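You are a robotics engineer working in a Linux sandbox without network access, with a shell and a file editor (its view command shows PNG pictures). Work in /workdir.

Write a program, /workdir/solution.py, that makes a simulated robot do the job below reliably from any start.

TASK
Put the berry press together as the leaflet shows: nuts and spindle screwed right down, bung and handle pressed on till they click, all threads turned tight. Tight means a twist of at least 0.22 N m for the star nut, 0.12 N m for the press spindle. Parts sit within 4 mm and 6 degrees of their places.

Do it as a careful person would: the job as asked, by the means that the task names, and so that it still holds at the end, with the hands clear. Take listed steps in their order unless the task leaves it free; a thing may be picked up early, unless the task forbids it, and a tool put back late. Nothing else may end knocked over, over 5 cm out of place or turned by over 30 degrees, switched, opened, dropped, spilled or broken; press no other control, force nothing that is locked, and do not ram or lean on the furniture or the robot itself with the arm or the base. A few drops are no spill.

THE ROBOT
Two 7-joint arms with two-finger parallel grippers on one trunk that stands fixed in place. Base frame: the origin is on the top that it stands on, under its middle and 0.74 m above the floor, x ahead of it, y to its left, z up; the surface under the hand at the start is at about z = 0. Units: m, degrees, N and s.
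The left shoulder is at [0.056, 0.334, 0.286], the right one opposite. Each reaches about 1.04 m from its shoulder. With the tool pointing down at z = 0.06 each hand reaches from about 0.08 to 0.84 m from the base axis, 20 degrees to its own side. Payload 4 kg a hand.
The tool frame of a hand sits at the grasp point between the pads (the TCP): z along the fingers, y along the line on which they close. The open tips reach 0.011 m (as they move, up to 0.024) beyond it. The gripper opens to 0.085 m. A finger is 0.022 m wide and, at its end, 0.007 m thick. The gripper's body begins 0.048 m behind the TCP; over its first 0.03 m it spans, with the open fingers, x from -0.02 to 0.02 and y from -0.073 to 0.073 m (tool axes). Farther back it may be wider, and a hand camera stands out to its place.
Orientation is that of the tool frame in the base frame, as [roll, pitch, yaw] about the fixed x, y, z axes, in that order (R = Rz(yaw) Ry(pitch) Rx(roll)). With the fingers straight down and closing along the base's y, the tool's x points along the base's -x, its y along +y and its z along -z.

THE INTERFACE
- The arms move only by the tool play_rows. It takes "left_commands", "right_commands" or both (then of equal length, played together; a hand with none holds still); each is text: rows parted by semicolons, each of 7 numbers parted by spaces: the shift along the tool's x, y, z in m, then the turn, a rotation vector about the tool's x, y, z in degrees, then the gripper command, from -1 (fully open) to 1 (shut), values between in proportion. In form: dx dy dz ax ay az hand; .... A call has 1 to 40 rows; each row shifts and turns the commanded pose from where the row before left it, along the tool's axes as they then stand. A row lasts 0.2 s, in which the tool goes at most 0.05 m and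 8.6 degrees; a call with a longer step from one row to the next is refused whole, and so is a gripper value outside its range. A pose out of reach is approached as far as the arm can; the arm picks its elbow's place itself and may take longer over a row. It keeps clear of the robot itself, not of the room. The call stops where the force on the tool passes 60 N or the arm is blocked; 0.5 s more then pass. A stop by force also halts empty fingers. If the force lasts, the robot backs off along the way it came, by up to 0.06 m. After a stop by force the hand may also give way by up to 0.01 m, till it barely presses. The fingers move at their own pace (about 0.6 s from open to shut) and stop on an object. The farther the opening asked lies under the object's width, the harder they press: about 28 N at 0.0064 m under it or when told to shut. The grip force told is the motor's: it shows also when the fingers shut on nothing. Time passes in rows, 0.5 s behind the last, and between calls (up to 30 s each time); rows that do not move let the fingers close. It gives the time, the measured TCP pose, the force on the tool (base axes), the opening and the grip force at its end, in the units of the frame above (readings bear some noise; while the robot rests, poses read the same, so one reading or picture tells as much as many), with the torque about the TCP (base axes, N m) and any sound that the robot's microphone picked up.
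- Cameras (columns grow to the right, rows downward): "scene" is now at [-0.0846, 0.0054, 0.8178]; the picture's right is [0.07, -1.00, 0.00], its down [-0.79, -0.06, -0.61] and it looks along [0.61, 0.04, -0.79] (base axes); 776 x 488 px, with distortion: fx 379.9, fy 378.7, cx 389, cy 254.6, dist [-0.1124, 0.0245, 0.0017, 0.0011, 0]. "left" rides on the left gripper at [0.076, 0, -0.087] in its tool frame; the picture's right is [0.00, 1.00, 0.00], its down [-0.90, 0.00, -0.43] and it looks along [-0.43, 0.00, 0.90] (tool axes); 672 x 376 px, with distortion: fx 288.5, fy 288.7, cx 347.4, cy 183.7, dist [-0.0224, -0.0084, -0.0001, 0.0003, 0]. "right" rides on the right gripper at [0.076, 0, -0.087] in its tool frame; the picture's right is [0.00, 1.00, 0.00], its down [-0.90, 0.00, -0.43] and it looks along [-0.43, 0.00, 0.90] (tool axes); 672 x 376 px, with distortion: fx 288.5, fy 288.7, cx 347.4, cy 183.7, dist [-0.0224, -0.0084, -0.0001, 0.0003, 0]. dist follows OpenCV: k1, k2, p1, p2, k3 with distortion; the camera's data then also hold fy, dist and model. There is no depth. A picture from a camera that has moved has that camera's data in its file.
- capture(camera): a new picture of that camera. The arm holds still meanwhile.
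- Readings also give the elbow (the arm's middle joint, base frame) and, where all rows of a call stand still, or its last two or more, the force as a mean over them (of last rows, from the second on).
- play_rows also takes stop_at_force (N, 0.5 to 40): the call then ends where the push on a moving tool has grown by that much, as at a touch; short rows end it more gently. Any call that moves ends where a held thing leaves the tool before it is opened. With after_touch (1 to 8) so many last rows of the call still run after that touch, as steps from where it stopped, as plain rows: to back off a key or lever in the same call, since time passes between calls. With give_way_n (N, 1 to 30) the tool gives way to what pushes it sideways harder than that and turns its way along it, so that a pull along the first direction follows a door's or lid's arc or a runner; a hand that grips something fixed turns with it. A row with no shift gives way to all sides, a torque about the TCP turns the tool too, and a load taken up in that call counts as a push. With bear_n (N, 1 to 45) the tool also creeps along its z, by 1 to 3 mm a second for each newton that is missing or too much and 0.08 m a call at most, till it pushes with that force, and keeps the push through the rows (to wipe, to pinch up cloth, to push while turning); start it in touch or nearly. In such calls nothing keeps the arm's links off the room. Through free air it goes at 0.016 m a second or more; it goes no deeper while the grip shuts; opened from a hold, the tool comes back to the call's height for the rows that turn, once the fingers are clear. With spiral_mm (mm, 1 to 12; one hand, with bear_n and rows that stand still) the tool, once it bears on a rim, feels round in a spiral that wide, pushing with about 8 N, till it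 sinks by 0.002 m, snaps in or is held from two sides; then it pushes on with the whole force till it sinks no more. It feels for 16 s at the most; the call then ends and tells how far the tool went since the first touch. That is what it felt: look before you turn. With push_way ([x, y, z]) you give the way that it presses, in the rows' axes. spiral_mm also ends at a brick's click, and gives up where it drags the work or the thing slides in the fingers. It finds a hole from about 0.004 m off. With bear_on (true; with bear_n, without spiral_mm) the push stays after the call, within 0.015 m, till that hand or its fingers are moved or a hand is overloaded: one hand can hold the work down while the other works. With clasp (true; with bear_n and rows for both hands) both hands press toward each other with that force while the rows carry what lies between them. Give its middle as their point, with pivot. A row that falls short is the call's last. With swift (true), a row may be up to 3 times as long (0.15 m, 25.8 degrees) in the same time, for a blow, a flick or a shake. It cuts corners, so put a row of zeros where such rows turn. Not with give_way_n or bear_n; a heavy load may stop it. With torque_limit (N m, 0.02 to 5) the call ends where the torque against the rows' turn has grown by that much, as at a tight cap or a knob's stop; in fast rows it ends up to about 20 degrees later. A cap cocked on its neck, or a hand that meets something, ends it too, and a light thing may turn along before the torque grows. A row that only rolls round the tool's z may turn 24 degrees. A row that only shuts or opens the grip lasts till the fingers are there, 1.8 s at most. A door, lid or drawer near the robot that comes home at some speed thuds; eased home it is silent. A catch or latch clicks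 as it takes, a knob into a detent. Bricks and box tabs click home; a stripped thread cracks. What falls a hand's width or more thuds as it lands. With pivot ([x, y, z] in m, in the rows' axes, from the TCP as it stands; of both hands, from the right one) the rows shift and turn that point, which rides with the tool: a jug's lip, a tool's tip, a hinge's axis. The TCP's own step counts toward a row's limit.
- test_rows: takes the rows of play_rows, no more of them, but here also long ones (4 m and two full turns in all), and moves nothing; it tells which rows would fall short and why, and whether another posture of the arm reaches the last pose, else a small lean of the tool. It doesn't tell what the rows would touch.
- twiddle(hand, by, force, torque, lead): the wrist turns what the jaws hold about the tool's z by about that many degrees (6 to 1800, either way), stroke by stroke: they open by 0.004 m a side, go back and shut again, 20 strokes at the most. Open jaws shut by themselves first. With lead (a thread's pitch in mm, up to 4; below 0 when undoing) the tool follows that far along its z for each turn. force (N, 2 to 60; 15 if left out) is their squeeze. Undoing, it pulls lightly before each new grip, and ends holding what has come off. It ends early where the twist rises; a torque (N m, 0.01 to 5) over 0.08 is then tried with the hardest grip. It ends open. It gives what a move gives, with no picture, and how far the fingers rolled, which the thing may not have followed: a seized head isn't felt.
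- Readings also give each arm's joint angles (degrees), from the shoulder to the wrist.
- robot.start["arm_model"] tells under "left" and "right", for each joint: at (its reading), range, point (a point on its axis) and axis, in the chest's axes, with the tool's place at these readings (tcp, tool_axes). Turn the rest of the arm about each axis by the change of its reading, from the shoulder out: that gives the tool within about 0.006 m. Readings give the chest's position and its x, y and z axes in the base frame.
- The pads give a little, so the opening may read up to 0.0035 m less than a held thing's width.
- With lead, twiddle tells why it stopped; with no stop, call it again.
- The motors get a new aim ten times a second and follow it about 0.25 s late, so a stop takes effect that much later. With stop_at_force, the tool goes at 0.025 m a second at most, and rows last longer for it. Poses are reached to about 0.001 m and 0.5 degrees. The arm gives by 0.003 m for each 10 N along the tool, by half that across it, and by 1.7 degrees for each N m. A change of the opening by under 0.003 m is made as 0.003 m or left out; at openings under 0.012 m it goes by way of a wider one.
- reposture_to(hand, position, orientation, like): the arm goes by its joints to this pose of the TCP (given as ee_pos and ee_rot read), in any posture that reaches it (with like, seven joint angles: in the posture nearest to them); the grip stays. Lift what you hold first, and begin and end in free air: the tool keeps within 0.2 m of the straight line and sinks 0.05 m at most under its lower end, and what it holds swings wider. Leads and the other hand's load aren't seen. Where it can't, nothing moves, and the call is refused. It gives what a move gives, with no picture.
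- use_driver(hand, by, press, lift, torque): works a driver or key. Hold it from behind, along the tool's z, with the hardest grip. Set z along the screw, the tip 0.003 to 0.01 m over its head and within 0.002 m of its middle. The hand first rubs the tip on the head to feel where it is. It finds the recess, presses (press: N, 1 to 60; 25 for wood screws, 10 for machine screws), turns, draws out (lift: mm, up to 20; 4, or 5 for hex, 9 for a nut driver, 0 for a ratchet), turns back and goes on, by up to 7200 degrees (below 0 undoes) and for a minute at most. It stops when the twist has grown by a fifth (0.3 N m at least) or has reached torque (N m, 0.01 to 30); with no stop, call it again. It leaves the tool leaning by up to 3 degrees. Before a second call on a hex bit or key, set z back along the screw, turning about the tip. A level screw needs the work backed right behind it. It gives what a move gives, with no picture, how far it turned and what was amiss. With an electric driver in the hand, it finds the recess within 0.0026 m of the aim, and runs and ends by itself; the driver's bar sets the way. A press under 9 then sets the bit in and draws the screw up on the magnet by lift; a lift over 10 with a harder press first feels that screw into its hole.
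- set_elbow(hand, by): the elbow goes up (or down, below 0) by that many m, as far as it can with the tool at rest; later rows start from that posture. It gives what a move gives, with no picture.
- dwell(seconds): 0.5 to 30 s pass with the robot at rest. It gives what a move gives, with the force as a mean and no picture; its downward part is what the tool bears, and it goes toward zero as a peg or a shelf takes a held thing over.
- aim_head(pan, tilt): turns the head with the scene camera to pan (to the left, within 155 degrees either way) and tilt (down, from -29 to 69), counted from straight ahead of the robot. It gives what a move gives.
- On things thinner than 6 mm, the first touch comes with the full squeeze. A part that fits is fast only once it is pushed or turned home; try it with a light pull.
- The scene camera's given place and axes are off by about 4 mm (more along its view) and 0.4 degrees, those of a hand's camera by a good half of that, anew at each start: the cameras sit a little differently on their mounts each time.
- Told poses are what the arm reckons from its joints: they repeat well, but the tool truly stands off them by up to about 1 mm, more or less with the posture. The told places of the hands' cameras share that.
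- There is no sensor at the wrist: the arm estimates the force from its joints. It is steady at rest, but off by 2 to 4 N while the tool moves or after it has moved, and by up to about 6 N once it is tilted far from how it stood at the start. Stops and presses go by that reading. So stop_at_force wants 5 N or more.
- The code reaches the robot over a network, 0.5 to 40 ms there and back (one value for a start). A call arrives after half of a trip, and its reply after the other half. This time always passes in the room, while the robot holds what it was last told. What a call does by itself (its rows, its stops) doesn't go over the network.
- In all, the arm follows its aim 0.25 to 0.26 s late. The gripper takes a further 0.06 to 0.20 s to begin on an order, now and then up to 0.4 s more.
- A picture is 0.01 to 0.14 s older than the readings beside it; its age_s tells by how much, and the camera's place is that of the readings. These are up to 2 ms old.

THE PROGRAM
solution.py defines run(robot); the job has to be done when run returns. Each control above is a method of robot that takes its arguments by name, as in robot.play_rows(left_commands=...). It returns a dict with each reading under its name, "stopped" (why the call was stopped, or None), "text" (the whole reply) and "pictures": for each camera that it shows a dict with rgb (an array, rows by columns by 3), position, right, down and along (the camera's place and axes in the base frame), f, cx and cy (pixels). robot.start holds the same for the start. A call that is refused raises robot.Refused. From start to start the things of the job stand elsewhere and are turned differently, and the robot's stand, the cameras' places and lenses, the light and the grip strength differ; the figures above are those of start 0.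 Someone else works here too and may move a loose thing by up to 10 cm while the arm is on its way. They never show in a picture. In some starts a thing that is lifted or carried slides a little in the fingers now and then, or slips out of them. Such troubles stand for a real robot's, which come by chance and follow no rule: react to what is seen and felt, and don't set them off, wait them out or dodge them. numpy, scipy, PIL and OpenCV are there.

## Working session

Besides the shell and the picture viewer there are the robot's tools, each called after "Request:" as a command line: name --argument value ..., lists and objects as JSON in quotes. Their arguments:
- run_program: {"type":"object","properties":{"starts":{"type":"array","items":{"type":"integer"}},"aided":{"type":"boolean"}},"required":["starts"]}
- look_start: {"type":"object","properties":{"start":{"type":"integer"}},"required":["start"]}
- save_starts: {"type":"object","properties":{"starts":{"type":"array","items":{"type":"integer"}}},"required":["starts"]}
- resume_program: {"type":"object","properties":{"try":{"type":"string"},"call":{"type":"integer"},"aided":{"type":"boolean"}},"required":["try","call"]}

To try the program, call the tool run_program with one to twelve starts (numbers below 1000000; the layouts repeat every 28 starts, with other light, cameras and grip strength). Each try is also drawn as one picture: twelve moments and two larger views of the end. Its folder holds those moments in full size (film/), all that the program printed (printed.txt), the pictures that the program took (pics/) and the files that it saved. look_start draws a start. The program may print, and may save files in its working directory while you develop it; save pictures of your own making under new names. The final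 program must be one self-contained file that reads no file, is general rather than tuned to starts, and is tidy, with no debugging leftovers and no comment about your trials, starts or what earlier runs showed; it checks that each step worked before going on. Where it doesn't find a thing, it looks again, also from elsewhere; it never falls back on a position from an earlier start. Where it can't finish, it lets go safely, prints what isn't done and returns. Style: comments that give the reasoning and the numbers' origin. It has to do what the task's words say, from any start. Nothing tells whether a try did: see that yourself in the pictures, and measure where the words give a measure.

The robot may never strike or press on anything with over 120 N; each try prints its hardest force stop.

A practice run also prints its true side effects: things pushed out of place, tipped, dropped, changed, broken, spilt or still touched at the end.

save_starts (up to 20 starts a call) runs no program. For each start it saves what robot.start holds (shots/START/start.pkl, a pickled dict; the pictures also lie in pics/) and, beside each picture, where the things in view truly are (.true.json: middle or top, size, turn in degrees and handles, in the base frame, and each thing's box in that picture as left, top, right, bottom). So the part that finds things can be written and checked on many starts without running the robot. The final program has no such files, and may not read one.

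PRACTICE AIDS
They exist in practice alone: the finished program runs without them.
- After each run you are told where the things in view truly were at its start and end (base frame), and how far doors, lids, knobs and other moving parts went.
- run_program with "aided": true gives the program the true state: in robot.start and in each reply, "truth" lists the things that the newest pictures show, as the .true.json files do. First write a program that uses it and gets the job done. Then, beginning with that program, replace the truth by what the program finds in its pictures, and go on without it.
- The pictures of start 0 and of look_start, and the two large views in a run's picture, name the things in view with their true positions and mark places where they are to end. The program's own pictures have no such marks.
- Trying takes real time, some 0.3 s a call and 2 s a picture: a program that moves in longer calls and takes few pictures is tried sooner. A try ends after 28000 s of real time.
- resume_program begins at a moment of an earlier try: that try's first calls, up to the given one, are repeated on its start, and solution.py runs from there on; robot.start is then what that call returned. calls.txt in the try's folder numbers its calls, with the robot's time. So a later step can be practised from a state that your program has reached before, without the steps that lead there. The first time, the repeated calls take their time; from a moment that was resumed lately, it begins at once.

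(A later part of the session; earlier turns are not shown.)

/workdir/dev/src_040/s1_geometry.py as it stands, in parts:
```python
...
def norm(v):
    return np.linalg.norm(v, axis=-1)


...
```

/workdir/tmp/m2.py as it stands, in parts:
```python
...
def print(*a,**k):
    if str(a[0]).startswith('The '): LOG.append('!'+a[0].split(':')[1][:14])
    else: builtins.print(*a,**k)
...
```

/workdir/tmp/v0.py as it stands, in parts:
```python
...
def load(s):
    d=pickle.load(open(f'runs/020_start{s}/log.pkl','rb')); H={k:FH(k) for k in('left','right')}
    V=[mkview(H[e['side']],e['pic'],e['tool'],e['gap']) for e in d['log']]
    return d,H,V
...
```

Request:
run_program --starts '[631,670,699,728,757,798]' --aided true

```text
start 631: the program ran to its end; ended at 1424 s after 507 calls; force stops 0; side effects: none; picture: runs/040_start631/film.png
truly, at the start (base frame, m): berry press base middle [0.528, 0.104, 0.089], turned 46.0 degrees; drain plate middle [0.416, -0.127, 0.024], turned 44.0 degrees; press basket middle [0.289, -0.218, 0.052], turned 126.0 degrees; wooden ram middle [0.189, -0.08, 0.055], turned 24.0 degrees; press yoke middle [0.754, 0.243, 0.02], turned 41.0 degrees; spacer sleeve middle [0.62, 0.297, 0.075], turned 37.0 degrees; spacer sleeve middle [0.676, 0.339, 0.075], turned 37.0 degrees; star nut middle [0.739, 0.137, 0.02], turned 37.0 degrees; star nut middle [0.799, 0.182, 0.02], turned 37.0 degrees; press spindle middle [0.718, 0.374, 0.021], turned 105.0 degrees; press handle middle [0.881, 0.371, 0.021], turned -104.0 degrees; outlet bung middle [0.895, 0.246, 0.018], turned -65.0 degrees; berry press leaflet middle [0.382, 0.346, 0.133], turned 38.0 degrees; press parts board middle [0.315, -0.129, 0.005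], turned 44.0 degrees; press fittings board middle [0.768, 0.283, 0.02], turned 37.0 degrees
truly, at the end (base frame, m): berry press base middle [0.528, 0.104, 0.089], turned 46.0 degrees; drain plate middle [0.515, 0.117, 0.037], turned 87.0 degrees; press basket middle [0.516, 0.117, 0.071], turned 152.0 degrees; wooden ram middle [0.515, 0.116, 0.098], turned 73.0 degrees; press yoke middle [0.515, 0.116, 0.161], turned 46.0 degrees; spacer sleeve middle [0.573, 0.179, 0.084], turned 23.0 degrees; spacer sleeve middle [0.456, 0.055, 0.084], turned -12.0 degrees; star nut middle [0.456, 0.055, 0.177], turned 19.0 degrees; star nut middle [0.573, 0.178, 0.177], turned 19.0 degrees; press spindle middle [0.515, 0.116, 0.19], turned -147.0 degrees; press handle middle [0.515, 0.116, 0.234], turned -134.0 degrees; outlet bung middle [0.57, 0.064, 0.046], turned 58.0 degrees
truly, parts that move: citrus press lever turns from 80 (shut) to 0 (open) degrees: 80 at the start, 80 to 80 on the way, 80 at the end
The spindle: it doesn't lie as it was seen before.
The handle: the fingers have closed to 0 mm, not 16.
The press is put together.

start 670: the program ran to its end; ended at 1496 s after 543 calls; force stops 0; side effects: none; picture: runs/040_start670/film.png
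truly, at the start (base frame, m): berry press base middle [0.498, 0.085, 0.089], turned 47.0 degrees; drain plate middle [0.409, -0.12, 0.024], turned 50.0 degrees; press basket middle [0.326, -0.252, 0.052], turned -39.0 degrees; wooden ram middle [0.216, -0.058, 0.055], turned 99.0 degrees; press yoke middle [0.715, 0.272, 0.02], turned 51.0 degrees; spacer sleeve middle [0.587, 0.277, 0.075], turned 49.0 degrees; spacer sleeve middle [0.633, 0.33, 0.075], turned 49.0 degrees; star nut middle [0.775, 0.15, 0.02], turned 78.0 degrees; star nut middle [0.77, 0.245, 0.02], turned 124.0 degrees; press spindle middle [0.665, 0.404, 0.021], turned 169.0 degrees; press handle middle [0.855, 0.42, 0.012], turned 145.0 degrees; outlet bung middle [0.858, 0.232, 0.018], turned -42.0 degrees; press parts board middle [0.309, -0.135, 0.005], turned 50.0 degrees; berry press leaflet middle [0.307, 0.281, 0.133], turned 51.0 degrees; press fittings board middle [0.735, 0.295, 0.02], turned 49.0 degrees; citrus press lever middle [0.772, 0.786, 0.386], turned to 80.0 degrees (shut 80.0, open 0.0)
truly, at the end (base frame, m): berry press base middle [0.498, 0.085, 0.089], turned 47.0 degrees; drain plate middle [0.485, 0.098, 0.037], turned 66.0 degrees; press basket middle [0.485, 0.098, 0.071], turned -5.0 degrees; wooden ram middle [0.484, 0.098, 0.098], turned 137.0 degrees; press yoke middle [0.485, 0.098, 0.161], turned 47.0 degrees; spacer sleeve middle [0.542, 0.16, 0.084], turned 34.0 degrees; spacer sleeve middle [0.427, 0.037, 0.084], turned 5.0 degrees; star nut middle [0.427, 0.036, 0.177], turned 74.0 degrees; star nut middle [0.543, 0.16, 0.177], turned 81.0 degrees; press spindle middle [0.485, 0.098, 0.19], turned -117.0 degrees; press handle middle [0.485, 0.098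, 0.234], turned 47.0 degrees; outlet bung middle [0.541, 0.046, 0.046], turned 141.0 degrees
truly, parts that move: citrus press lever turns from 80 (shut) to 0 (open) degrees: 80 at the start, 80 to 80 on the way, 80 at the end
The yoke: the fingers have met something on their way to it.
The handle: it has slid in the fingers.
The press is put together.

start 699: the program ran to its end; ended at 1628 s after 603 calls; force stops 0; side effects: none; picture: runs/040_start699/film.png
truly, at the start (base frame, m): berry press base middle [0.546, 0.067, 0.089], turned 121.0 degrees; drain plate middle [0.43, -0.133, 0.024], turned 45.0 degrees; press basket middle [0.287, -0.201, 0.052], turned 57.0 degrees; wooden ram middle [0.309, 0.018, 0.055], turned -33.0 degrees; press yoke middle [0.728, 0.254, 0.02], turned 47.0 degrees; spacer sleeve middle [0.601, 0.269, 0.075], turned 45.0 degrees; spacer sleeve middle [0.651, 0.318, 0.075], turned 45.0 degrees; star nut middle [0.742, 0.127, 0.02], turned 45.0 degrees; star nut middle [0.796, 0.215, 0.02], turned 31.0 degrees; press spindle middle [0.695, 0.396, 0.021], turned -149.0 degrees; press handle middle [0.845, 0.388, 0.021], turned -72.0 degrees; outlet bung middle [0.882, 0.228, 0.018], turned -35.0 degrees; berry press leaflet middle [0.292, 0.296, 0.133], turned 55.0 degrees; press parts board middle [0.329, -0.137, 0.005], turned 45.0 degrees; press fittings board middle [0.75, 0.276, 0.02], turned 45.0 degrees
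truly, at the end (base frame, m): berry press base middle [0.546, 0.067, 0.089], turned 121.0 degrees; drain plate middle [0.532, 0.057, 0.037], turned 63.0 degrees; press basket middle [0.532, 0.057, 0.071], turned 129.0 degrees; wooden ram middle [0.531, 0.058, 0.098], turned -11.0 degrees; press yoke middle [0.531, 0.057, 0.161], turned -58.0 degrees; spacer sleeve middle [0.486, 0.13, 0.084], turned 25.0 degrees; spacer sleeve middle [0.575, -0.016, 0.084], turned 12.0 degrees; star nut middle [0.486, 0.13, 0.177], turned 35.0 degrees; star nut middle [0.575, -0.015, 0.177], turned -39.0 degrees; press spindle middle [0.531, 0.057, 0.19], turned 98.0 degrees; press handle middle [0.531, 0.057, 0.234], turned -58.0 degrees; outlet bung middle [0.596, 0.097, 0.046], turned 27.0 degrees
truly, parts that move: citrus press lever turns from 80 (shut) to 0 (open) degrees: 80 at the start, 80 to 80 on the way, 80 at the end
The bung: it doesn't lie as it was seen before.
The bung: it has slid in the fingers.
The star nut: it has slid in the fingers.
The press is put together.

start 728: the program ran to its end; ended at 1364 s after 481 calls; force stops 0; side effects: none; picture: runs/040_start728/film.png
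truly, at the start (base frame, m): berry press base middle [0.462, 0.033, 0.089], turned 97.0 degrees; drain plate middle [0.643, -0.177, 0.024], turned -88.0 degrees; press basket middle [0.682, -0.336, 0.052], turned -51.0 degrees; wooden ram middle [0.43, -0.251, 0.055], turned -146.0 degrees; press yoke middle [0.528, 0.319, 0.02], turned 97.0 degrees; spacer sleeve middle [0.436, 0.231, 0.075], turned 95.0 degrees; spacer sleeve middle [0.43, 0.3, 0.075], turned 95.0 degrees; star nut middle [0.635, 0.249, 0.02], turned 95.0 degrees; star nut middle [0.661, 0.323, 0.02], turned -131.0 degrees; press spindle middle [0.434, 0.421, 0.021], turned -64.0 degrees; press handle middle [0.554, 0.483, 0.021], turned -34.0 degrees; outlet bung middle [0.583, 0.365, 0.018], turned 51.0 degrees; press fittings board middle [0.526, 0.349, 0.02], turned 95.0 degrees; berry press leaflet middle [0.202, -0.041, 0.133], turned 101.0 degrees; press parts board middle [0.538, -0.266, 0.005], turned 96.0 degrees; citrus press lever middle [0.19, 0.702, 0.386], turned to 80.0 degrees (shut 80.0, open 0.0)
truly, at the end (base frame, m): berry press base middle [0.462, 0.034, 0.089], turned 97.0 degrees; drain plate middle [0.445, 0.032, 0.037], turned -59.0 degrees; press basket middle [0.444, 0.032, 0.071], turned -14.0 degrees; wooden ram middle [0.444, 0.031, 0.098], turned -120.0 degrees; press yoke middle [0.445, 0.032, 0.161], turned 97.0 degrees; spacer sleeve middle [0.454, -0.053, 0.084], turned 77.0 degrees; spacer sleeve middle [0.434, 0.115, 0.084], turned 92.0 degrees; star nut middle [0.434, 0.116, 0.177], turned 72.0 degrees; star nut middle [0.455, -0.053, 0.177], turned -50.0 degrees; press spindle middle [0.445, 0.032, 0.19], turned 97.0 degrees; press handle middle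 [0.445, 0.032, 0.234], turned -82.0 degrees; outlet bung middle [0.52, 0.041, 0.046], turned 158.0 degrees; citrus press lever middle [0.19, 0.702, 0.386], turned to 80.0 degrees (shut 80.0, open 0.0)
truly, parts that move: citrus press lever turns from 80 (shut) to 0 (open) degrees: 80 at the start, 80 to 80 on the way, 80 at the end
The drain plate: the fingers have closed to 0 mm, not 22.
The spindle: it doesn't lie as it was seen before.
The spindle: it is gone from between the fingers.
The press is put together.

start 757: the program ran to its end; ended at 1624 s after 588 calls; force stops 0; side effects: none; picture: runs/040_start757/film.png
truly, at the start (base frame, m): berry press base middle [0.529, 0.066, 0.089], turned 144.0 degrees; drain plate middle [0.464, -0.169, 0.024], turned 179.0 degrees; press basket middle [0.309, -0.217, 0.052], turned -47.0 degrees; wooden ram middle [0.278, -0.044, 0.055], turned 159.0 degrees; press yoke middle [0.728, 0.254, 0.02], turned 47.0 degrees; spacer sleeve middle [0.601, 0.269, 0.075], turned 45.0 degrees; spacer sleeve middle [0.651, 0.318, 0.075], turned 45.0 degrees; star nut middle [0.742, 0.127, 0.02], turned 45.0 degrees; star nut middle [0.785, 0.228, 0.02], turned -9.0 degrees; press spindle middle [0.75, 0.415, 0.021], turned -88.0 degrees; press handle middle [0.833, 0.359, 0.021], turned 135.0 degrees; outlet bung middle [0.85, 0.199, 0.018], turned 20.0 degrees; berry press leaflet middle [0.378, 0.297, 0.133], turned 48.0 degrees; press parts board middle [0.333, -0.138, 0.005], turned 43.0 degrees; press fittings board middle [0.75, 0.276, 0.02], turned 45.0 degrees
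truly, at the end (base frame, m): berry press base middle [0.529, 0.066, 0.089], turned 144.0 degrees; drain plate middle [0.519, 0.051, 0.037], turned -177.0 degrees; press basket middle [0.517, 0.051, 0.071], turned 56.0 degrees; wooden ram middle [0.517, 0.05, 0.098], turned -173.0 degrees; press yoke middle [0.518, 0.052, 0.161], turned -36.0 degrees; spacer sleeve middle [0.588, 0.001, 0.084], turned 12.0 degrees; spacer sleeve middle [0.45, 0.101, 0.084], turned 2.0 degrees; star nut middle [0.449, 0.101, 0.177], turned -5.0 degrees; star nut middle [0.587, 0.001, 0.177], turned -19.0 degrees; press spindle middle [0.518, 0.052, 0.19], turned -59.0 degrees; press handle middle [0.518, 0.052, 0.234], turned 144.0 degrees; outlet bung middle [0.563, 0.113, 0.046], turned -92.0 degrees
truly, parts that move: citrus press lever turns from 80 (shut) to 0 (open) degrees: 80 at the start, 80 to 80 on the way, 80 at the end
The spindle: it doesn't lie as it was seen before.
The spindle: it has slid in the fingers.
The spindle: it doesn't lie as it was seen before.
The press is put together.

start 798: the program ran to its end; ended at 1499 s after 534 calls; force stops 0; side effects: none; picture: runs/040_start798/film.png
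truly, at the start (base frame, m): berry press base middle [0.527, 0.078, 0.089], turned -142.0 degrees; drain plate middle [0.44, -0.147, 0.024], turned 52.0 degrees; press basket middle [0.341, -0.26, 0.052], turned 52.0 degrees; wooden ram middle [0.331, -0.064, 0.055], turned 46.0 degrees; press yoke middle [0.718, 0.284, 0.02], turned 45.0 degrees; spacer sleeve middle [0.591, 0.303, 0.075], turned 43.0 degrees; spacer sleeve middle [0.642, 0.35, 0.075], turned 43.0 degrees; star nut middle [0.727, 0.156, 0.02], turned 43.0 degrees; star nut middle [0.782, 0.207, 0.02], turned 43.0 degrees; press spindle middle [0.75, 0.439, 0.021], turned 62.0 degrees; press handle middle [0.837, 0.41, 0.021], turned -118.0 degrees; outlet bung middle [0.917, 0.236, 0.009], turned -32.0 degrees; berry press leaflet middle [0.299, 0.298, 0.133], turned 37.0 degrees; press parts board middle [0.34, -0.164, 0.005], turned 52.0 degrees; press fittings board middle [0.74, 0.304, 0.02], turned 43.0 degrees
truly, at the end (base frame, m): berry press base middle [0.527, 0.078, 0.089], turned -142.0 degrees; drain plate middle [0.538, 0.065, 0.037], turned 40.0 degrees; press basket middle [0.537, 0.064, 0.071], turned 108.0 degrees; wooden ram middle [0.537, 0.064, 0.098], turned 76.0 degrees; press yoke middle [0.538, 0.064, 0.161], turned 38.0 degrees; spacer sleeve middle [0.471, 0.011, 0.084], turned 7.0 degrees; spacer sleeve middle [0.604, 0.116, 0.084], turned 7.0 degrees; star nut middle [0.605, 0.116, 0.177], turned 14.0 degrees; star nut middle [0.471, 0.011, 0.177], turned 72.0 degrees; press spindle middle [0.538, 0.064, 0.19], turned 176.0 degrees; press handle middle [0.538, 0.064, 0.234], turned -142.0 degrees; outlet bung middle [0.491, 0.124, 0.046], turned 152.0 degrees
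truly, parts that move: citrus press lever turns from 80 (shut) to 0 (open) degrees: 80 at the start, 80 to 80 on the way, 80 at the end
The bung: it doesn't lie as it was seen before.
The yoke: the fingers have met something on their way to it.
The spindle: it doesn't lie as it was seen before.
The press is put together.
```

```bash
cd /workdir; for s in 670 798; do sed -n '/ATTEMPT yoke/,/DONE yoke/p' runs/040_start$s/log.txt | cut -c1-175 | head -14; echo; done; sed -n '/ATTEMPT drain/,/DONE drain/p' runs/040_start728/log.txt | cut -c1-175 | head -9; echo; sed -n '/ATTEMPT spindle/,/DONE spindle/p' runs/040_start728/log.txt | cut -c1-215 | tail -32
```

```text
[   548 #281 c 117] ATTEMPT yoke
[   548 #281 c 119]   pick yoke ('left', 30, array([-21. ,   0. ,  25.2]), array([-0.,  0., -1.]), 'lean', 0)
[   556 #286 c 120]   search yoke r0.01 n1 -> 1.14 mid [715.  272.8  19.1] tilt 0 err [ 0.   0.8 -0.9]
[   556 #286 c 120]   confirm yoke 1.15 d [0.  0.2 0. ] r [-0.1  0.2  0. ] mid [715.1 272.9  19.3] tilt 0 err [ 0.1  0.9 -0.7]
[   561 #288 c 120]     play_rows {'stop_at_force': 7} ['stopped in row 13 (left hand): the force on the '] p [701.9 256.   41.6] F [-0.3 -0.5  0.3] gap 41.2
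[   562 #290 c 120] TROUBLE in attempt : the fingers have met something on their way to it
[   562 #290 c 120] ATTEMPT yoke
[   562 #290 c 120]   locate
[   580 #299 c 122]   search yoke r0.20 n3 -> 1.17 mid [734.9 363.1  18.7] tilt 0 err [-0.1  0.1 -1.3]
[   580 #299 c 122]   pick yoke ('left', 30, array([ 3. ,  0. , 25.2]), array([-0.,  0., -1.]), 'lean', 0)
[   586 #303 c 122]   search yoke r0.01 n1 -> 1.13 mid [734.5 362.9  19.1] tilt 0 err [-0.5 -0.1 -0.9]
[   586 #303 c 122]   confirm yoke 1.15 d [-0.4 -0.2  0.2] r [ 0.1 -0.4  0.1] mid [734.6 362.9  18.9] tilt 0 err [-0.4 -0.1 -1.1]
[   591 #306 c 122]   closed left 30.0 of 30
[   595 #309 c 122]   held yoke 0.88  vs grip d [-0.3 -0.  -0.3] r [-0.   0.5  0.2] mid [734.5 362.9  78.4] tilt 0 err [-0.5 -0.1 -1.6]

[   564 #277 c 130] ATTEMPT yoke
[   564 #277 c 132]   pick yoke ('left', 30, array([ 3. ,  0. , 25.2]), array([ 0.,  0., -1.]), 'lean', 0)
[   570 #281 c 132]   search yoke r0.01 n1 -> 1.11 mid [717.7 284.2  19. ] tilt 0 err [-0.3  0.2 -1. ]
[   570 #281 c 132]   confirm yoke 1.12 d [ 0.3  0.5 -0.1] r [-0.1  0.1  0. ] mid [717.8 284.2  19.2] tilt 0 err [-0.2  0.2 -0.8]
[   574 #283 c 132]     play_rows {'stop_at_force': 7} ['stopped in row 11 (left hand): the force on the '] p [715.7 281.5  52.7] F [ 0.9 -0.5  2.8] gap 41.1
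[   576 #285 c 132] TROUBLE in attempt : the fingers have met something on their way to it
[   576 #285 c 132] ATTEMPT yoke
[   576 #285 c 132]   locate
[   594 #294 c 134]   search yoke r0.20 n3 -> 1.17 mid [699.3 307.9  18.9] tilt 0 err [-0.7 -0.1 -1.1]
[   594 #294 c 134]   pick yoke ('left', 30, array([ 3. ,  0. , 25.2]), array([-0.,  0., -1.]), 'lean', 0)
[   599 #298 c 135]   search yoke r0.01 n1 -> 1.11 mid [699.3 308.   19. ] tilt 0 err [-0.7  0.  -1. ]
[   599 #298 c 135]   confirm yoke 1.12 d [-0.   0.2 -0. ] r [ 0.2 -0.2  0.1] mid [699.3 308.1  18.9] tilt 0 err [-0.7  0.1 -1.1]
[   604 #301 c 135]   closed left 29.9 of 30
[   608 #304 c 135]   held yoke 0.89  vs grip d [-0.6 -0.  -0.4] r [0.  0.  0.3] mid [699.2 308.1  78.3] tilt 0 err [-0.8  0.1 -1.7]

[   259 #124 c  74] ATTEMPT drain plate
[   259 #124 c  75]   pick drain plate ('right', 22, array([ 0. ,  0. , 35.7]), array([ 0.,  0., -1.]), 'lean', 0)
[   264 #128 c  75]   search drain plate r0.01 n1 -> 0.94 mid [ 641.9 -177.7   22.8] tilt 0 err [-1.1 -0.7 -1.2]
[   264 #128 c  75]   confirm drain plate 0.96 d [-0.4 -0.5 -0.1] r [-0.1  0.2 -0.6] mid [ 641.9 -177.6   22.5] tilt 0 err [-1.1 -0.6 -1.5]
[   269 #131 c  75] TROUBLE in close_on : the fingers have closed to 0 mm, not 22
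[   271 #133 c  75] ATTEMPT drain plate
[   271 #133 c  75]   locate
[   288 #142 c  77]   search drain plate r0.19 n3 -> 1.11 mid [ 573.3 -216.8   22.6] tilt 0 err [-0.7 -0.8 -1.4]
[   288 #142 c  77]   pick drain plate ('right', 22, array([ 0. ,  0. , 35.7]), array([ 0.,  0., -1.]), 'lean', 0)

[  1045 #377 c 118]   confirm spindle 0.92 d [-0.2  0.1 -0. ] r [ 0.2  0.1 -0.1] mid [436.3 425.9  20. ] tilt 82 err [-1.7  2.9 -1. ]
[  1050 #380 c 118]   closed left 11.5 of 12
[  1054 #383 c 118]   held spindle 0.65  vs grip d [-0.  -0.3  0. ] r [-0.   1.6 -0.2] mid [436.5 424.8  79.7] tilt 83 err [-1.5  2.8 -1.3]
[  1054 #383 c 118]   pass_over
[  1062 #388 c 119]   held spindle 0.87  vs grip d [ 0.  -0.1  0. ] r [-0.   1.5  0.2] mid [522.4 218.2 150.6] tilt 25 err [-0.6 -0.8 -0.4]
[  1070 #395 c 119]   HELD2 spindle 1.09 vs grip d [ 0.5  0.  -0.9] r [-0.   1.5  0.1] mid [522.6 219.3 150.5] tilt 25 err [-0.4  0.3 -0.5]
[  1076 #398 c 119]   closed right 29.1 of 29
[  1084 #404 c 119]   held spindle 1.01  vs grip d [-0.7  0.  -0.5] r [ 0.3 -1.   0. ] mid [522.7 219.1 149.5] tilt 23 err [-0.3 -0.9 -0.5]
[  1088 #408 c 119]   held spindle 1.02  vs grip d [-0.6 -0.1 -0.5] r [ 0.2 -0.9  0. ] mid [444.9  32.8 252.3] tilt 0 err [-0.1 -0.2 -0.7]
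[  1088 #408 c 120]   press 0.95 d [-1.1 -1.3 -0. ] r [-0.   0.  -0.5] at [444.4  31.5  -1.6]
[  1092 #411 c 120]   held spindle 1.13  vs grip d [-0.6 -0.3 -0.5] r [-0.1 -0.8  0. ] mid [444.9  31.4 228.8] tilt 1 err [-0.1  0.4 -0.2]
[  1092 #411 c 120]   press 0.88 d [-0.1  0.1 -0. ] r [-0.   0.  -0.2] at [444.3  31.6  -1.6]
[  1096 #413 c 120]     play_rows {'stop_at_force': 7} ['stopped in row 10 (right hand): the force on the'] p [444.9  31.8 244.3] F [-0.4  1.6  2.1] gap 29.1
[  1096 #413 c 120]   inserted off 0.5 -0.6 0.3 cost 20
[  1096 #413 c 120]   screw_home
[  1096 #414 c 120]     play_rows {'bear_n': 4} [] p [444.9  31.8 244.3] F [-0.4  1.8  2.2] gap 29.1
[  1100 #415 c 120]     play_rows {'bear_n': 4} [] p [444.6  31.  243.3] F [3.5 1.8 2.7] gap 29.1
[  1162 #418 c 120]     twiddle {'hand': 'right', 'by': 720.0, 'force': 15, 'torque': 0.24, 'lead': 4} ['fingers rolled: 720.0'] p [445.   31.1 237.2] F [-0.6  2.1 -0.1] gap 44.2
[  1223 #420 c 120]     twiddle {'hand': 'right', 'by': 720.0, 'force': 15, 'torque': 0.24, 'lead': 4} ['fingers rolled: 634.0'] p [443.9  31.8 229.8] F [-0.9  1.9  0.2] gap 43.2
[  1240 #422 c 120]     twiddle {'hand': 'right', 'by': 720.0, 'force': 15, 'torque': 0.24, 'lead': 4} ['fingers rolled: 0.0', 'stopped: the grip shut on nothing'] p [419.   33.5 223.3] F [-0.8  2.  -0.2] gap 0.0
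[  1240 #422 c 120] TROUBLE in screw_home : it is gone from between the fingers
[  1243 #424 c 120] ATTEMPT spindle
[  1243 #424 c 120]   pick spindle ('left', 29, array([ 0. ,  0. , 78.3]), array([ 0.,  0., -1.]), 'lean', 0)
[  1256 #432 c 121]   search spindle r0.01 n1 -> 0.00 
[  1256 #432 c 121]   confirm spindle 1.30 d [-0.3  1.7  0.2] r [-0.2  0.1 -0. ] mid [443.9  33.3 188.6] tilt 0 err [-1.1  1.3 -5.4]
[  1261 #435 c 121]   closed left 29.1 of 29
[  1261 #435 c 121]   screw_home
[  1292 #438 c 121]     twiddle {'hand': 'left', 'by': 720.0, 'force': 15, 'torque': 0.24, 'lead': 4} ['fingers rolled: 310.0', 'stopped: the twist at the wrist rose to the torq'] p [445.3  33.8 216.8] F [ 0.  -0.5 
[  1304 #440 c 121]     twiddle {'hand': 'left', 'by': 60.0, 'force': 15, 'torque': 0.24, 'lead': 4} ['fingers rolled: 2.0', 'stopped: the twist at the wrist rose to the torq'] p [444.1  31.2 221. ] F [-0.3 -1.4 -1.
[  1309 #444 c 121]   seated spindle n1 1.33 off 0.3 4.1 0.2 mid [444.2  31.8 192.6] tilt 0 err [ 0.2 -0.2  2.6]
[  1312 #447 c 121]   seated spindle n2 1.44 off 1.3 1.3 0.3 mid [444.6  33.1 189.7] tilt 0 err [ 0.6  1.1 -0.3]
[  1312 #447 c 121] DONE spindle
```

```bash
cd /workdir; python - <<'E'
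import pickle,numpy as np
rec=pickle.load(open('runs/040_start728/rec.pkl','rb'))
for n in range(416,425):
    nm,k,r=rec[n]
    print(n,nm,{a:(b[:70] if isinstance(b,str) else b) for a,b in k.items()}, r['clock'],r['right_ee_pos'],r['right_ee_rot'],r['right_joint angles'],r['right_finger_gap'])
print([l for l in rec[422][2]['text'].splitlines() if not l.startswith(('left','right','chest','head'))])
print([l for l in rec[420][2]['text'].splitlines() if not l.startswith(('left','right','chest','head'))])
print(rec[0][2]['arm_model']['right']['range'])
E
grep -h "twiddle" runs/0[34][0-9]_*/log.txt | grep -c "fingers rolled"; grep -l "on nothing" runs/0[234][0-9]_*/log.txt
```

```text
416 play_rows {'right_commands': '0.00000 0.00000 0.00000 0.00000 0.00000 0.00000 0.05882'} 1101.9 [0.4446, 0.031, 0.2432] [-179.8, -0.8, -63.3] [54.8, 33.0, 19.8, 74.4, -10.2, 74.4, -98.5] 0.04
417 play_rows {'right_commands': '-0.00062 -0.00007 -0.00069 -0.19999 -0.80000 0.00000 0.05882'} 1102.6 [0.4434, 0.0319, 0.2434] [179.9, -0.1, -63.3] [54.3, 33.0, 19.5, 74.3, -10.8, 74.7, -98.2] 0.04
418 twiddle {'hand': 'right', 'by': 720.0, 'force': 15, 'torque': 0.24, 'lead': 4} 1162.0 [0.445, 0.0311, 0.2372] [179.6, 0.7, -63.4] [52.8, 33.3, 18.0, 74.8, -11.0, 73.9, -97.9] 0.0442
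419 play_rows {'right_commands': '-0.00071 0.00033 0.00123 0.39998 0.70001 -0.00000 -0.04000'} 1162.7 [0.445, 0.0311, 0.2358] [179.9, 0.1, -63.4] [53.4, 33.2, 18.2, 75.1, -10.4, 73.4, -98.4] 0.0442
420 twiddle {'hand': 'right', 'by': 720.0, 'force': 15, 'torque': 0.24, 'lead': 4} 1222.6 [0.4439, 0.0318, 0.2298] [179.8, 0.6, 177.6] [78.7, 70.9, 111.2, 77.8, -74.6, 113.2, -176.5] 0.0432
421 play_rows {'right_commands': '-0.00048 -0.00019 0.00087 0.19999 0.60000 -0.00000 -0.01647'} 1223.5 [0.4446, 0.0307, 0.2286] [179.9, 0.1, 177.6] [77.2, 73.7, 115.3, 77.4, -78.1, 117.4, -175.6] 0.0432
422 twiddle {'hand': 'right', 'by': 720.0, 'force': 15, 'torque': 0.24, 'lead': 4} 1239.7 [0.419, 0.0335, 0.2233] [179.4, 1.0, -1.8] [83.2, 53.3, 83.9, 80.3, -52.3, 92.0, -6.3] 0.0
423 play_rows {'right_commands': '0.00000 0.00000 0.00000 0.00000 0.00000 0.00000 0.05882'} 1240.9 [0.419, 0.0335, 0.2232] [179.4, 1.0, -1.8] [83.2, 53.3, 83.9, 80.3, -52.3, 92.0, -6.3] 0.04
424 play_rows {'right_commands': '-0.00015 0.00009 -0.00875 0.00000 0.00000 0.00000 0.05882; -0.00015 0.'} 1243.0 [0.4198, 0.0332, 0.2938] [179.4, 1.0, -1.7] [81.5, 48.7, 85.4, 71.2, -48.8, 100.1, -10.4] 0.04
['clock: 1239.7', 'fingers rolled: 0.0', 'strokes: 0', 'stopped: the grip shut on nothing']
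['clock: 1222.6', 'fingers rolled: 634.0', 'strokes: 6']
[[-175.0, 175.0], [-126.0, 126.0], [-175.0, 175.0], [2.0, 145.0], [-175.0, 175.0], [-117.0, 117.0], [-175.0, 175.0]]
490
runs/040_start728/log.txt
```

```bash
cd /workdir; cat > tmp/t1.py <<'E'
import pickle,numpy as np,glob,sys
rows=[]
for d in sorted(glob.glob(sys.argv[1])):
    try: rec=pickle.load(open(d+'/rec.pkl','rb'))
    except Exception: continue
    for n,(nm,k,r) in enumerate(rec):
        if nm=='twiddle' and isinstance(r,dict):
            s=k['hand']; p=rec[n-1][2]; q0=np.array(p[s+'_joint angles']); q1=np.array(r[s+'_joint angles'])
            st=[l for l in r['text'].splitlines() if l.startswith('strokes')][0].split()[1]
            rows.append((d[5:],n,s,k['lead'],k['by'],q0[6],q1[6],abs(q1-q0)[:6].max(),r['clock']-p['clock'],r['fingers rolled'],int(st),np.linalg.norm(np.subtract(r[s+'_ee_pos'],p[s+'_ee_pos'])[:2])*1e3,(r[s+'_ee_rot'][2]-p[s+'_ee_rot'][2]+180)%360-180,bool(r['stopped'])))
pickle.dump(rows,open('tmp/t1.pkl','wb'))
E
python tmp/t1.py 'runs/0[34][0-9]_start*'; python - <<'E'
import pickle,numpy as np
rows=pickle.load(open('/workdir/tmp/t1.pkl','rb'))
print(len(rows))
full=[r for r in rows if r[4]==720 and not r[13]]
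for lo in range(-180,180,30):
    b=[r for r in full if lo<=r[5]<lo+30]
    if b: print(lo,len(b),'dq7 %.0f..%.0f'%(min(r[6]-r[5] for r in b),max(r[6]-r[5] for r in b)),'dq max %.0f'%max(r[7] for r in b),'t %.0f..%.0f'%(min(r[8] for r in b),max(r[8] for r in b)),'rolled min %.0f'%min(r[9] for r in b),'strokes',sorted({r[10] for r in b}),'drift %.1f'%max(r[11] for r in b))
print()
for r in rows:
    if r[7]>15 or r[11]>3.5: print(*[round(x) if isinstance(x,float) else x for x in r])
E
```

```text
490
-180 6 dq7 -1..163 dq max 42 t 58..68 rolled min 720 strokes [5, 6] drift 10.1
-150 41 dq7 -1..7 dq max 16 t 58..62 rolled min 720 strokes [5] drift 4.4
-120 6 dq7 -78..0 dq max 93 t 58..60 rolled min 634 strokes [5, 6] drift 1.8
-90 5 dq7 -2..0 dq max 6 t 58..61 rolled min 720 strokes [5, 6] drift 2.5
-60 9 dq7 -5..2 dq max 12 t 58..61 rolled min 720 strokes [6] drift 2.2
-30 12 dq7 -6..167 dq max 24 t 50..61 rolled min 720 strokes [5, 6] drift 3.3
0 12 dq7 -174..162 dq max 28 t 49..61 rolled min 720 strokes [5, 6] drift 3.5
30 11 dq7 1..12 dq max 20 t 60..61 rolled min 720 strokes [6] drift 7.9
60 32 dq7 -2..5 dq max 8 t 59..61 rolled min 720 strokes [5, 6] drift 10.5
90 77 dq7 -6..3 dq max 9 t 58..61 rolled min 720 strokes [5, 6] drift 8.7
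120 37 dq7 -20..2 dq max 27 t 58..61 rolled min 720 strokes [5, 6] drift 3.2
150 5 dq7 -0..2 dq max 5 t 60..60 rolled min 720 strokes [5] drift 1.1

033_start23 378 left 2 720 39 51 20 60 720 6 1 -1 False
033_start23 424 left 2 720 125 -14 36 66 613 6 0 156 True
033_start23 489 right 4 720 22 -148 19 49 720 5 3 -180 False
033_start23 493 right 4 720 -151 -42 29 36 223 4 2 122 True
033_start25 333 left 2 720 128 -11 34 67 614 6 1 153 True
033_start25 486 left 4 720 129 27 27 36 233 4 0 114 True
033_start38 327 left 2 720 121 -24 29 65 614 6 1 156 True
033_start38 375 left 2 720 -6 161 23 50 720 5 2 180 False
033_start38 379 left 2 720 163 28 41 65 610 6 1 157 True
033_start38 433 right 4 720 -153 -151 7 60 720 5 10 0 False
033_start38 435 right 4 720 -152 -150 9 65 720 5 10 0 False
033_start38 437 right 4 720 -151 -7 25 49 371 5 9 151 True
033_start44 321 left 2 720 117 41 17 69 681 6 1 82 True
033_start44 353 left 2 720 62 68 8 61 720 6 7 0 False
033_start44 355 left 2 720 66 67 2 60 720 6 7 0 False
033_start44 357 left 2 720 67 -7 22 69 684 7 8 86 True
033_start44 411 left 4 720 106 106 2 60 720 5 5 0 False
034_start46 423 left 2 720 108 23 22 65 611 6 1 96 True
034_start62 317 left 2 720 100 96 5 61 720 6 6 1 False
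034_start62 319 left 2 720 97 96 1 60 720 6 7 0 False
034_start62 321 left 2 720 96 124 14 57 601 6 7 -39 True
034_start62 357 left 2 720 105 17 24 65 611 6 2 99 True
034_start75 453 right 4 720 -146 19 31 37 229 4 1 175 True
034_start88 302 left 2 720 118 -23 32 66 614 6 1 154 True
034_start97 351 left 2 720 98 -25 34 71 577 5 0 139 True
034_start97 407 left 4 720 119 16 25 36 231 4 1 113 True
035_start107 303 left 2 720 46 52 11 60 720 6 4 0 False
035_start113 403 left 2 720 113 24 21 64 603 6 1 96 True
035_start113 498 right 4 720 -136 -32 25 36 223 4 1 115 True
035_start129 431 left 2 720 125 41 26 64 611 6 1 98 True
035_start129 509 right 4 720 -137 -28 25 36 223 4 1 118 True
035_start136 338 left 2 720 115 116 5 61 720 5 8 0 False
035_start136 340 left 2 720 117 117 2 60 720 5 6 0 False
035_start136 342 left 2 720 118 -31 27 67 614 6 7 157 True
035_start136 482 right 4 720 -153 9 28 37 219 4 1 171 True
035_start142 404 left 2 720 10 172 28 50 720 5 2 180 False
035_start142 408 left 2 720 174 65 36 67 632 6 1 130 True
035_start142 465 right 4 720 -130 -27 27 37 230 4 1 114 True
036_start168 404 right 4 720 -125 -24 24 37 241 4 1 112 True
036_start199 466 left 2 720 -14 153 23 50 720 5 0 180 False
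036_start199 472 left 2 720 155 21 39 22 17 2 0 155 True
036_start199 506 left 2 720 96 12 20 66 619 6 0 92 True
036_start199 563 right 4 720 -130 -27 27 36 231 4 0 115 True
036_start229 338 left 2 720 105 17 21 65 611 6 1 97 True
036_start259 602 left 2 720 126 43 26 64 611 6 1 97 True
036_start259 680 right 4 720 -132 -22 25 36 223 4 1 119 True
036_start288 323 left 2 720 95 98 6 60 720 5 9 0 False
036_start288 325 left 2 720 99 99 2 59 720 5 8 -1 False
036_start288 327 left 2 720 101 118 4 56 582 5 8 -20 True
036_start288 454 right 4 720 -142 17 36 37 239 4 0 172 True
036_start317 317 left 2 720 126 43 25 64 611 6 1 98 True
036_start317 388 left 2 720 129 -11 31 67 607 6 1 152 True
036_start317 454 right 4 720 12 -162 16 49 720 5 2 179 False
036_start317 458 right 4 720 -163 -1 38 37 219 4 1 177 True
037_start339 317 left 2 720 -14 153 22 50 720 5 1 -180 False
037_start339 321 left 2 720 155 32 33 66 615 6 1 141 True
037_start339 355 left 2 720 97 8 22 66 618 6 1 98 True
037_start339 411 right 4 720 -130 -30 27 36 231 4 1 113 True
037_start343 433 left 2 720 126 40 24 66 611 6 1 99 True
037_start343 504 right 4 720 -141 15 36 37 238 4 1 170 True
037_start346 418 left 2 720 2 7 16 60 720 6 3 0 False
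037_start346 477 left 2 720 111 29 24 66 619 6 1 95 True
037_start375 312 left 2 720 129 -15 36 22 11 2 1 160 True
037_start375 343 left 2 720 80 82 3 61 720 6 7 0 False
037_start375 345 left 2 720 82 82 1 61 720 6 7 0 False
037_start375 347 left 2 720 81 101 5 56 612 6 7 -22 True
037_start375 432 right 4 720 -122 -121 3 58 720 5 4 1 False
037_start375 436 right 4 720 -121 -19 24 36 233 4 1 111 True
037_start404 370 left 2 720 111 27 24 66 611 6 1 96 True
038_start520 387 left 2 720 109 30 18 68 686 6 1 86 True
038_start520 419 left 2 720 56 62 8 60 720 6 8 -1 False
038_start520 421 left 2 720 61 62 2 60 720 6 6 0 False
038_start520 423 left 2 720 62 63 1 60 720 6 6 0 False
038_start520 425 left 2 720 62 108 12 14 39 2 7 -52 True
038_start553 358 left 2 720 132 111 27 61 720 6 1 0 False
038_start553 414 right 2 720 -130 -123 16 61 720 5 2 0 False
038_start553 418 right 2 720 -116 -13 37 68 650 6 1 122 True
039_start462 455 left 2 720 -20 145 24 50 720 5 3 180 False
039_start462 459 left 2 720 148 13 41 67 607 6 2 157 True
039_start462 624 right 4 720 -137 -32 24 36 223 4 0 115 True
039_start613 372 left 2 720 12 19 16 60 720 6 0 0 False
039_start613 510 left 4 720 130 26 28 36 232 4 0 116 True
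040_start631 364 left 2 720 79 79 2 61 720 6 10 0 False
040_start631 366 left 2 720 79 79 1 61 720 6 7 0 False
040_start631 368 left 2 720 80 102 3 57 611 6 7 -26 True
040_start631 428 right 4 720 -142 19 33 37 239 4 1 173 True
040_start670 349 left 2 720 95 97 4 61 720 5 7 0 False
040_start670 351 left 2 720 98 98 2 60 720 5 7 0 False
040_start670 353 left 2 720 98 115 5 57 581 5 7 -20 True
040_start670 405 left 2 720 127 48 20 66 617 6 1 89 True
040_start670 461 right 4 720 8 -164 15 49 720 5 1 -179 False
040_start670 463 right 4 720 -165 -2 42 68 720 6 1 -180 False
040_start699 490 left 2 720 132 2 29 67 632 6 1 142 True
040_start728 420 right 4 720 -98 -176 93 60 634 6 1 -119 False
040_start728 422 right 4 720 -176 -6 31 16 0 0 26 -179 True
040_start728 438 left 4 720 -19 59 20 30 310 4 2 -87 True
040_start757 304 left 2 720 106 103 5 60 720 6 8 0 False
040_start757 306 left 2 720 103 103 1 60 720 6 7 0 False
040_start757 308 left 2 720 103 122 8 56 592 6 7 -25 True
040_start757 360 left 2 720 113 -14 29 66 629 6 0 138 True
040_start757 528 right 4 720 -136 -32 25 36 223 4 1 114 True
040_start798 471 right 4 720 -143 16 35 37 239 4 1 173 True
```

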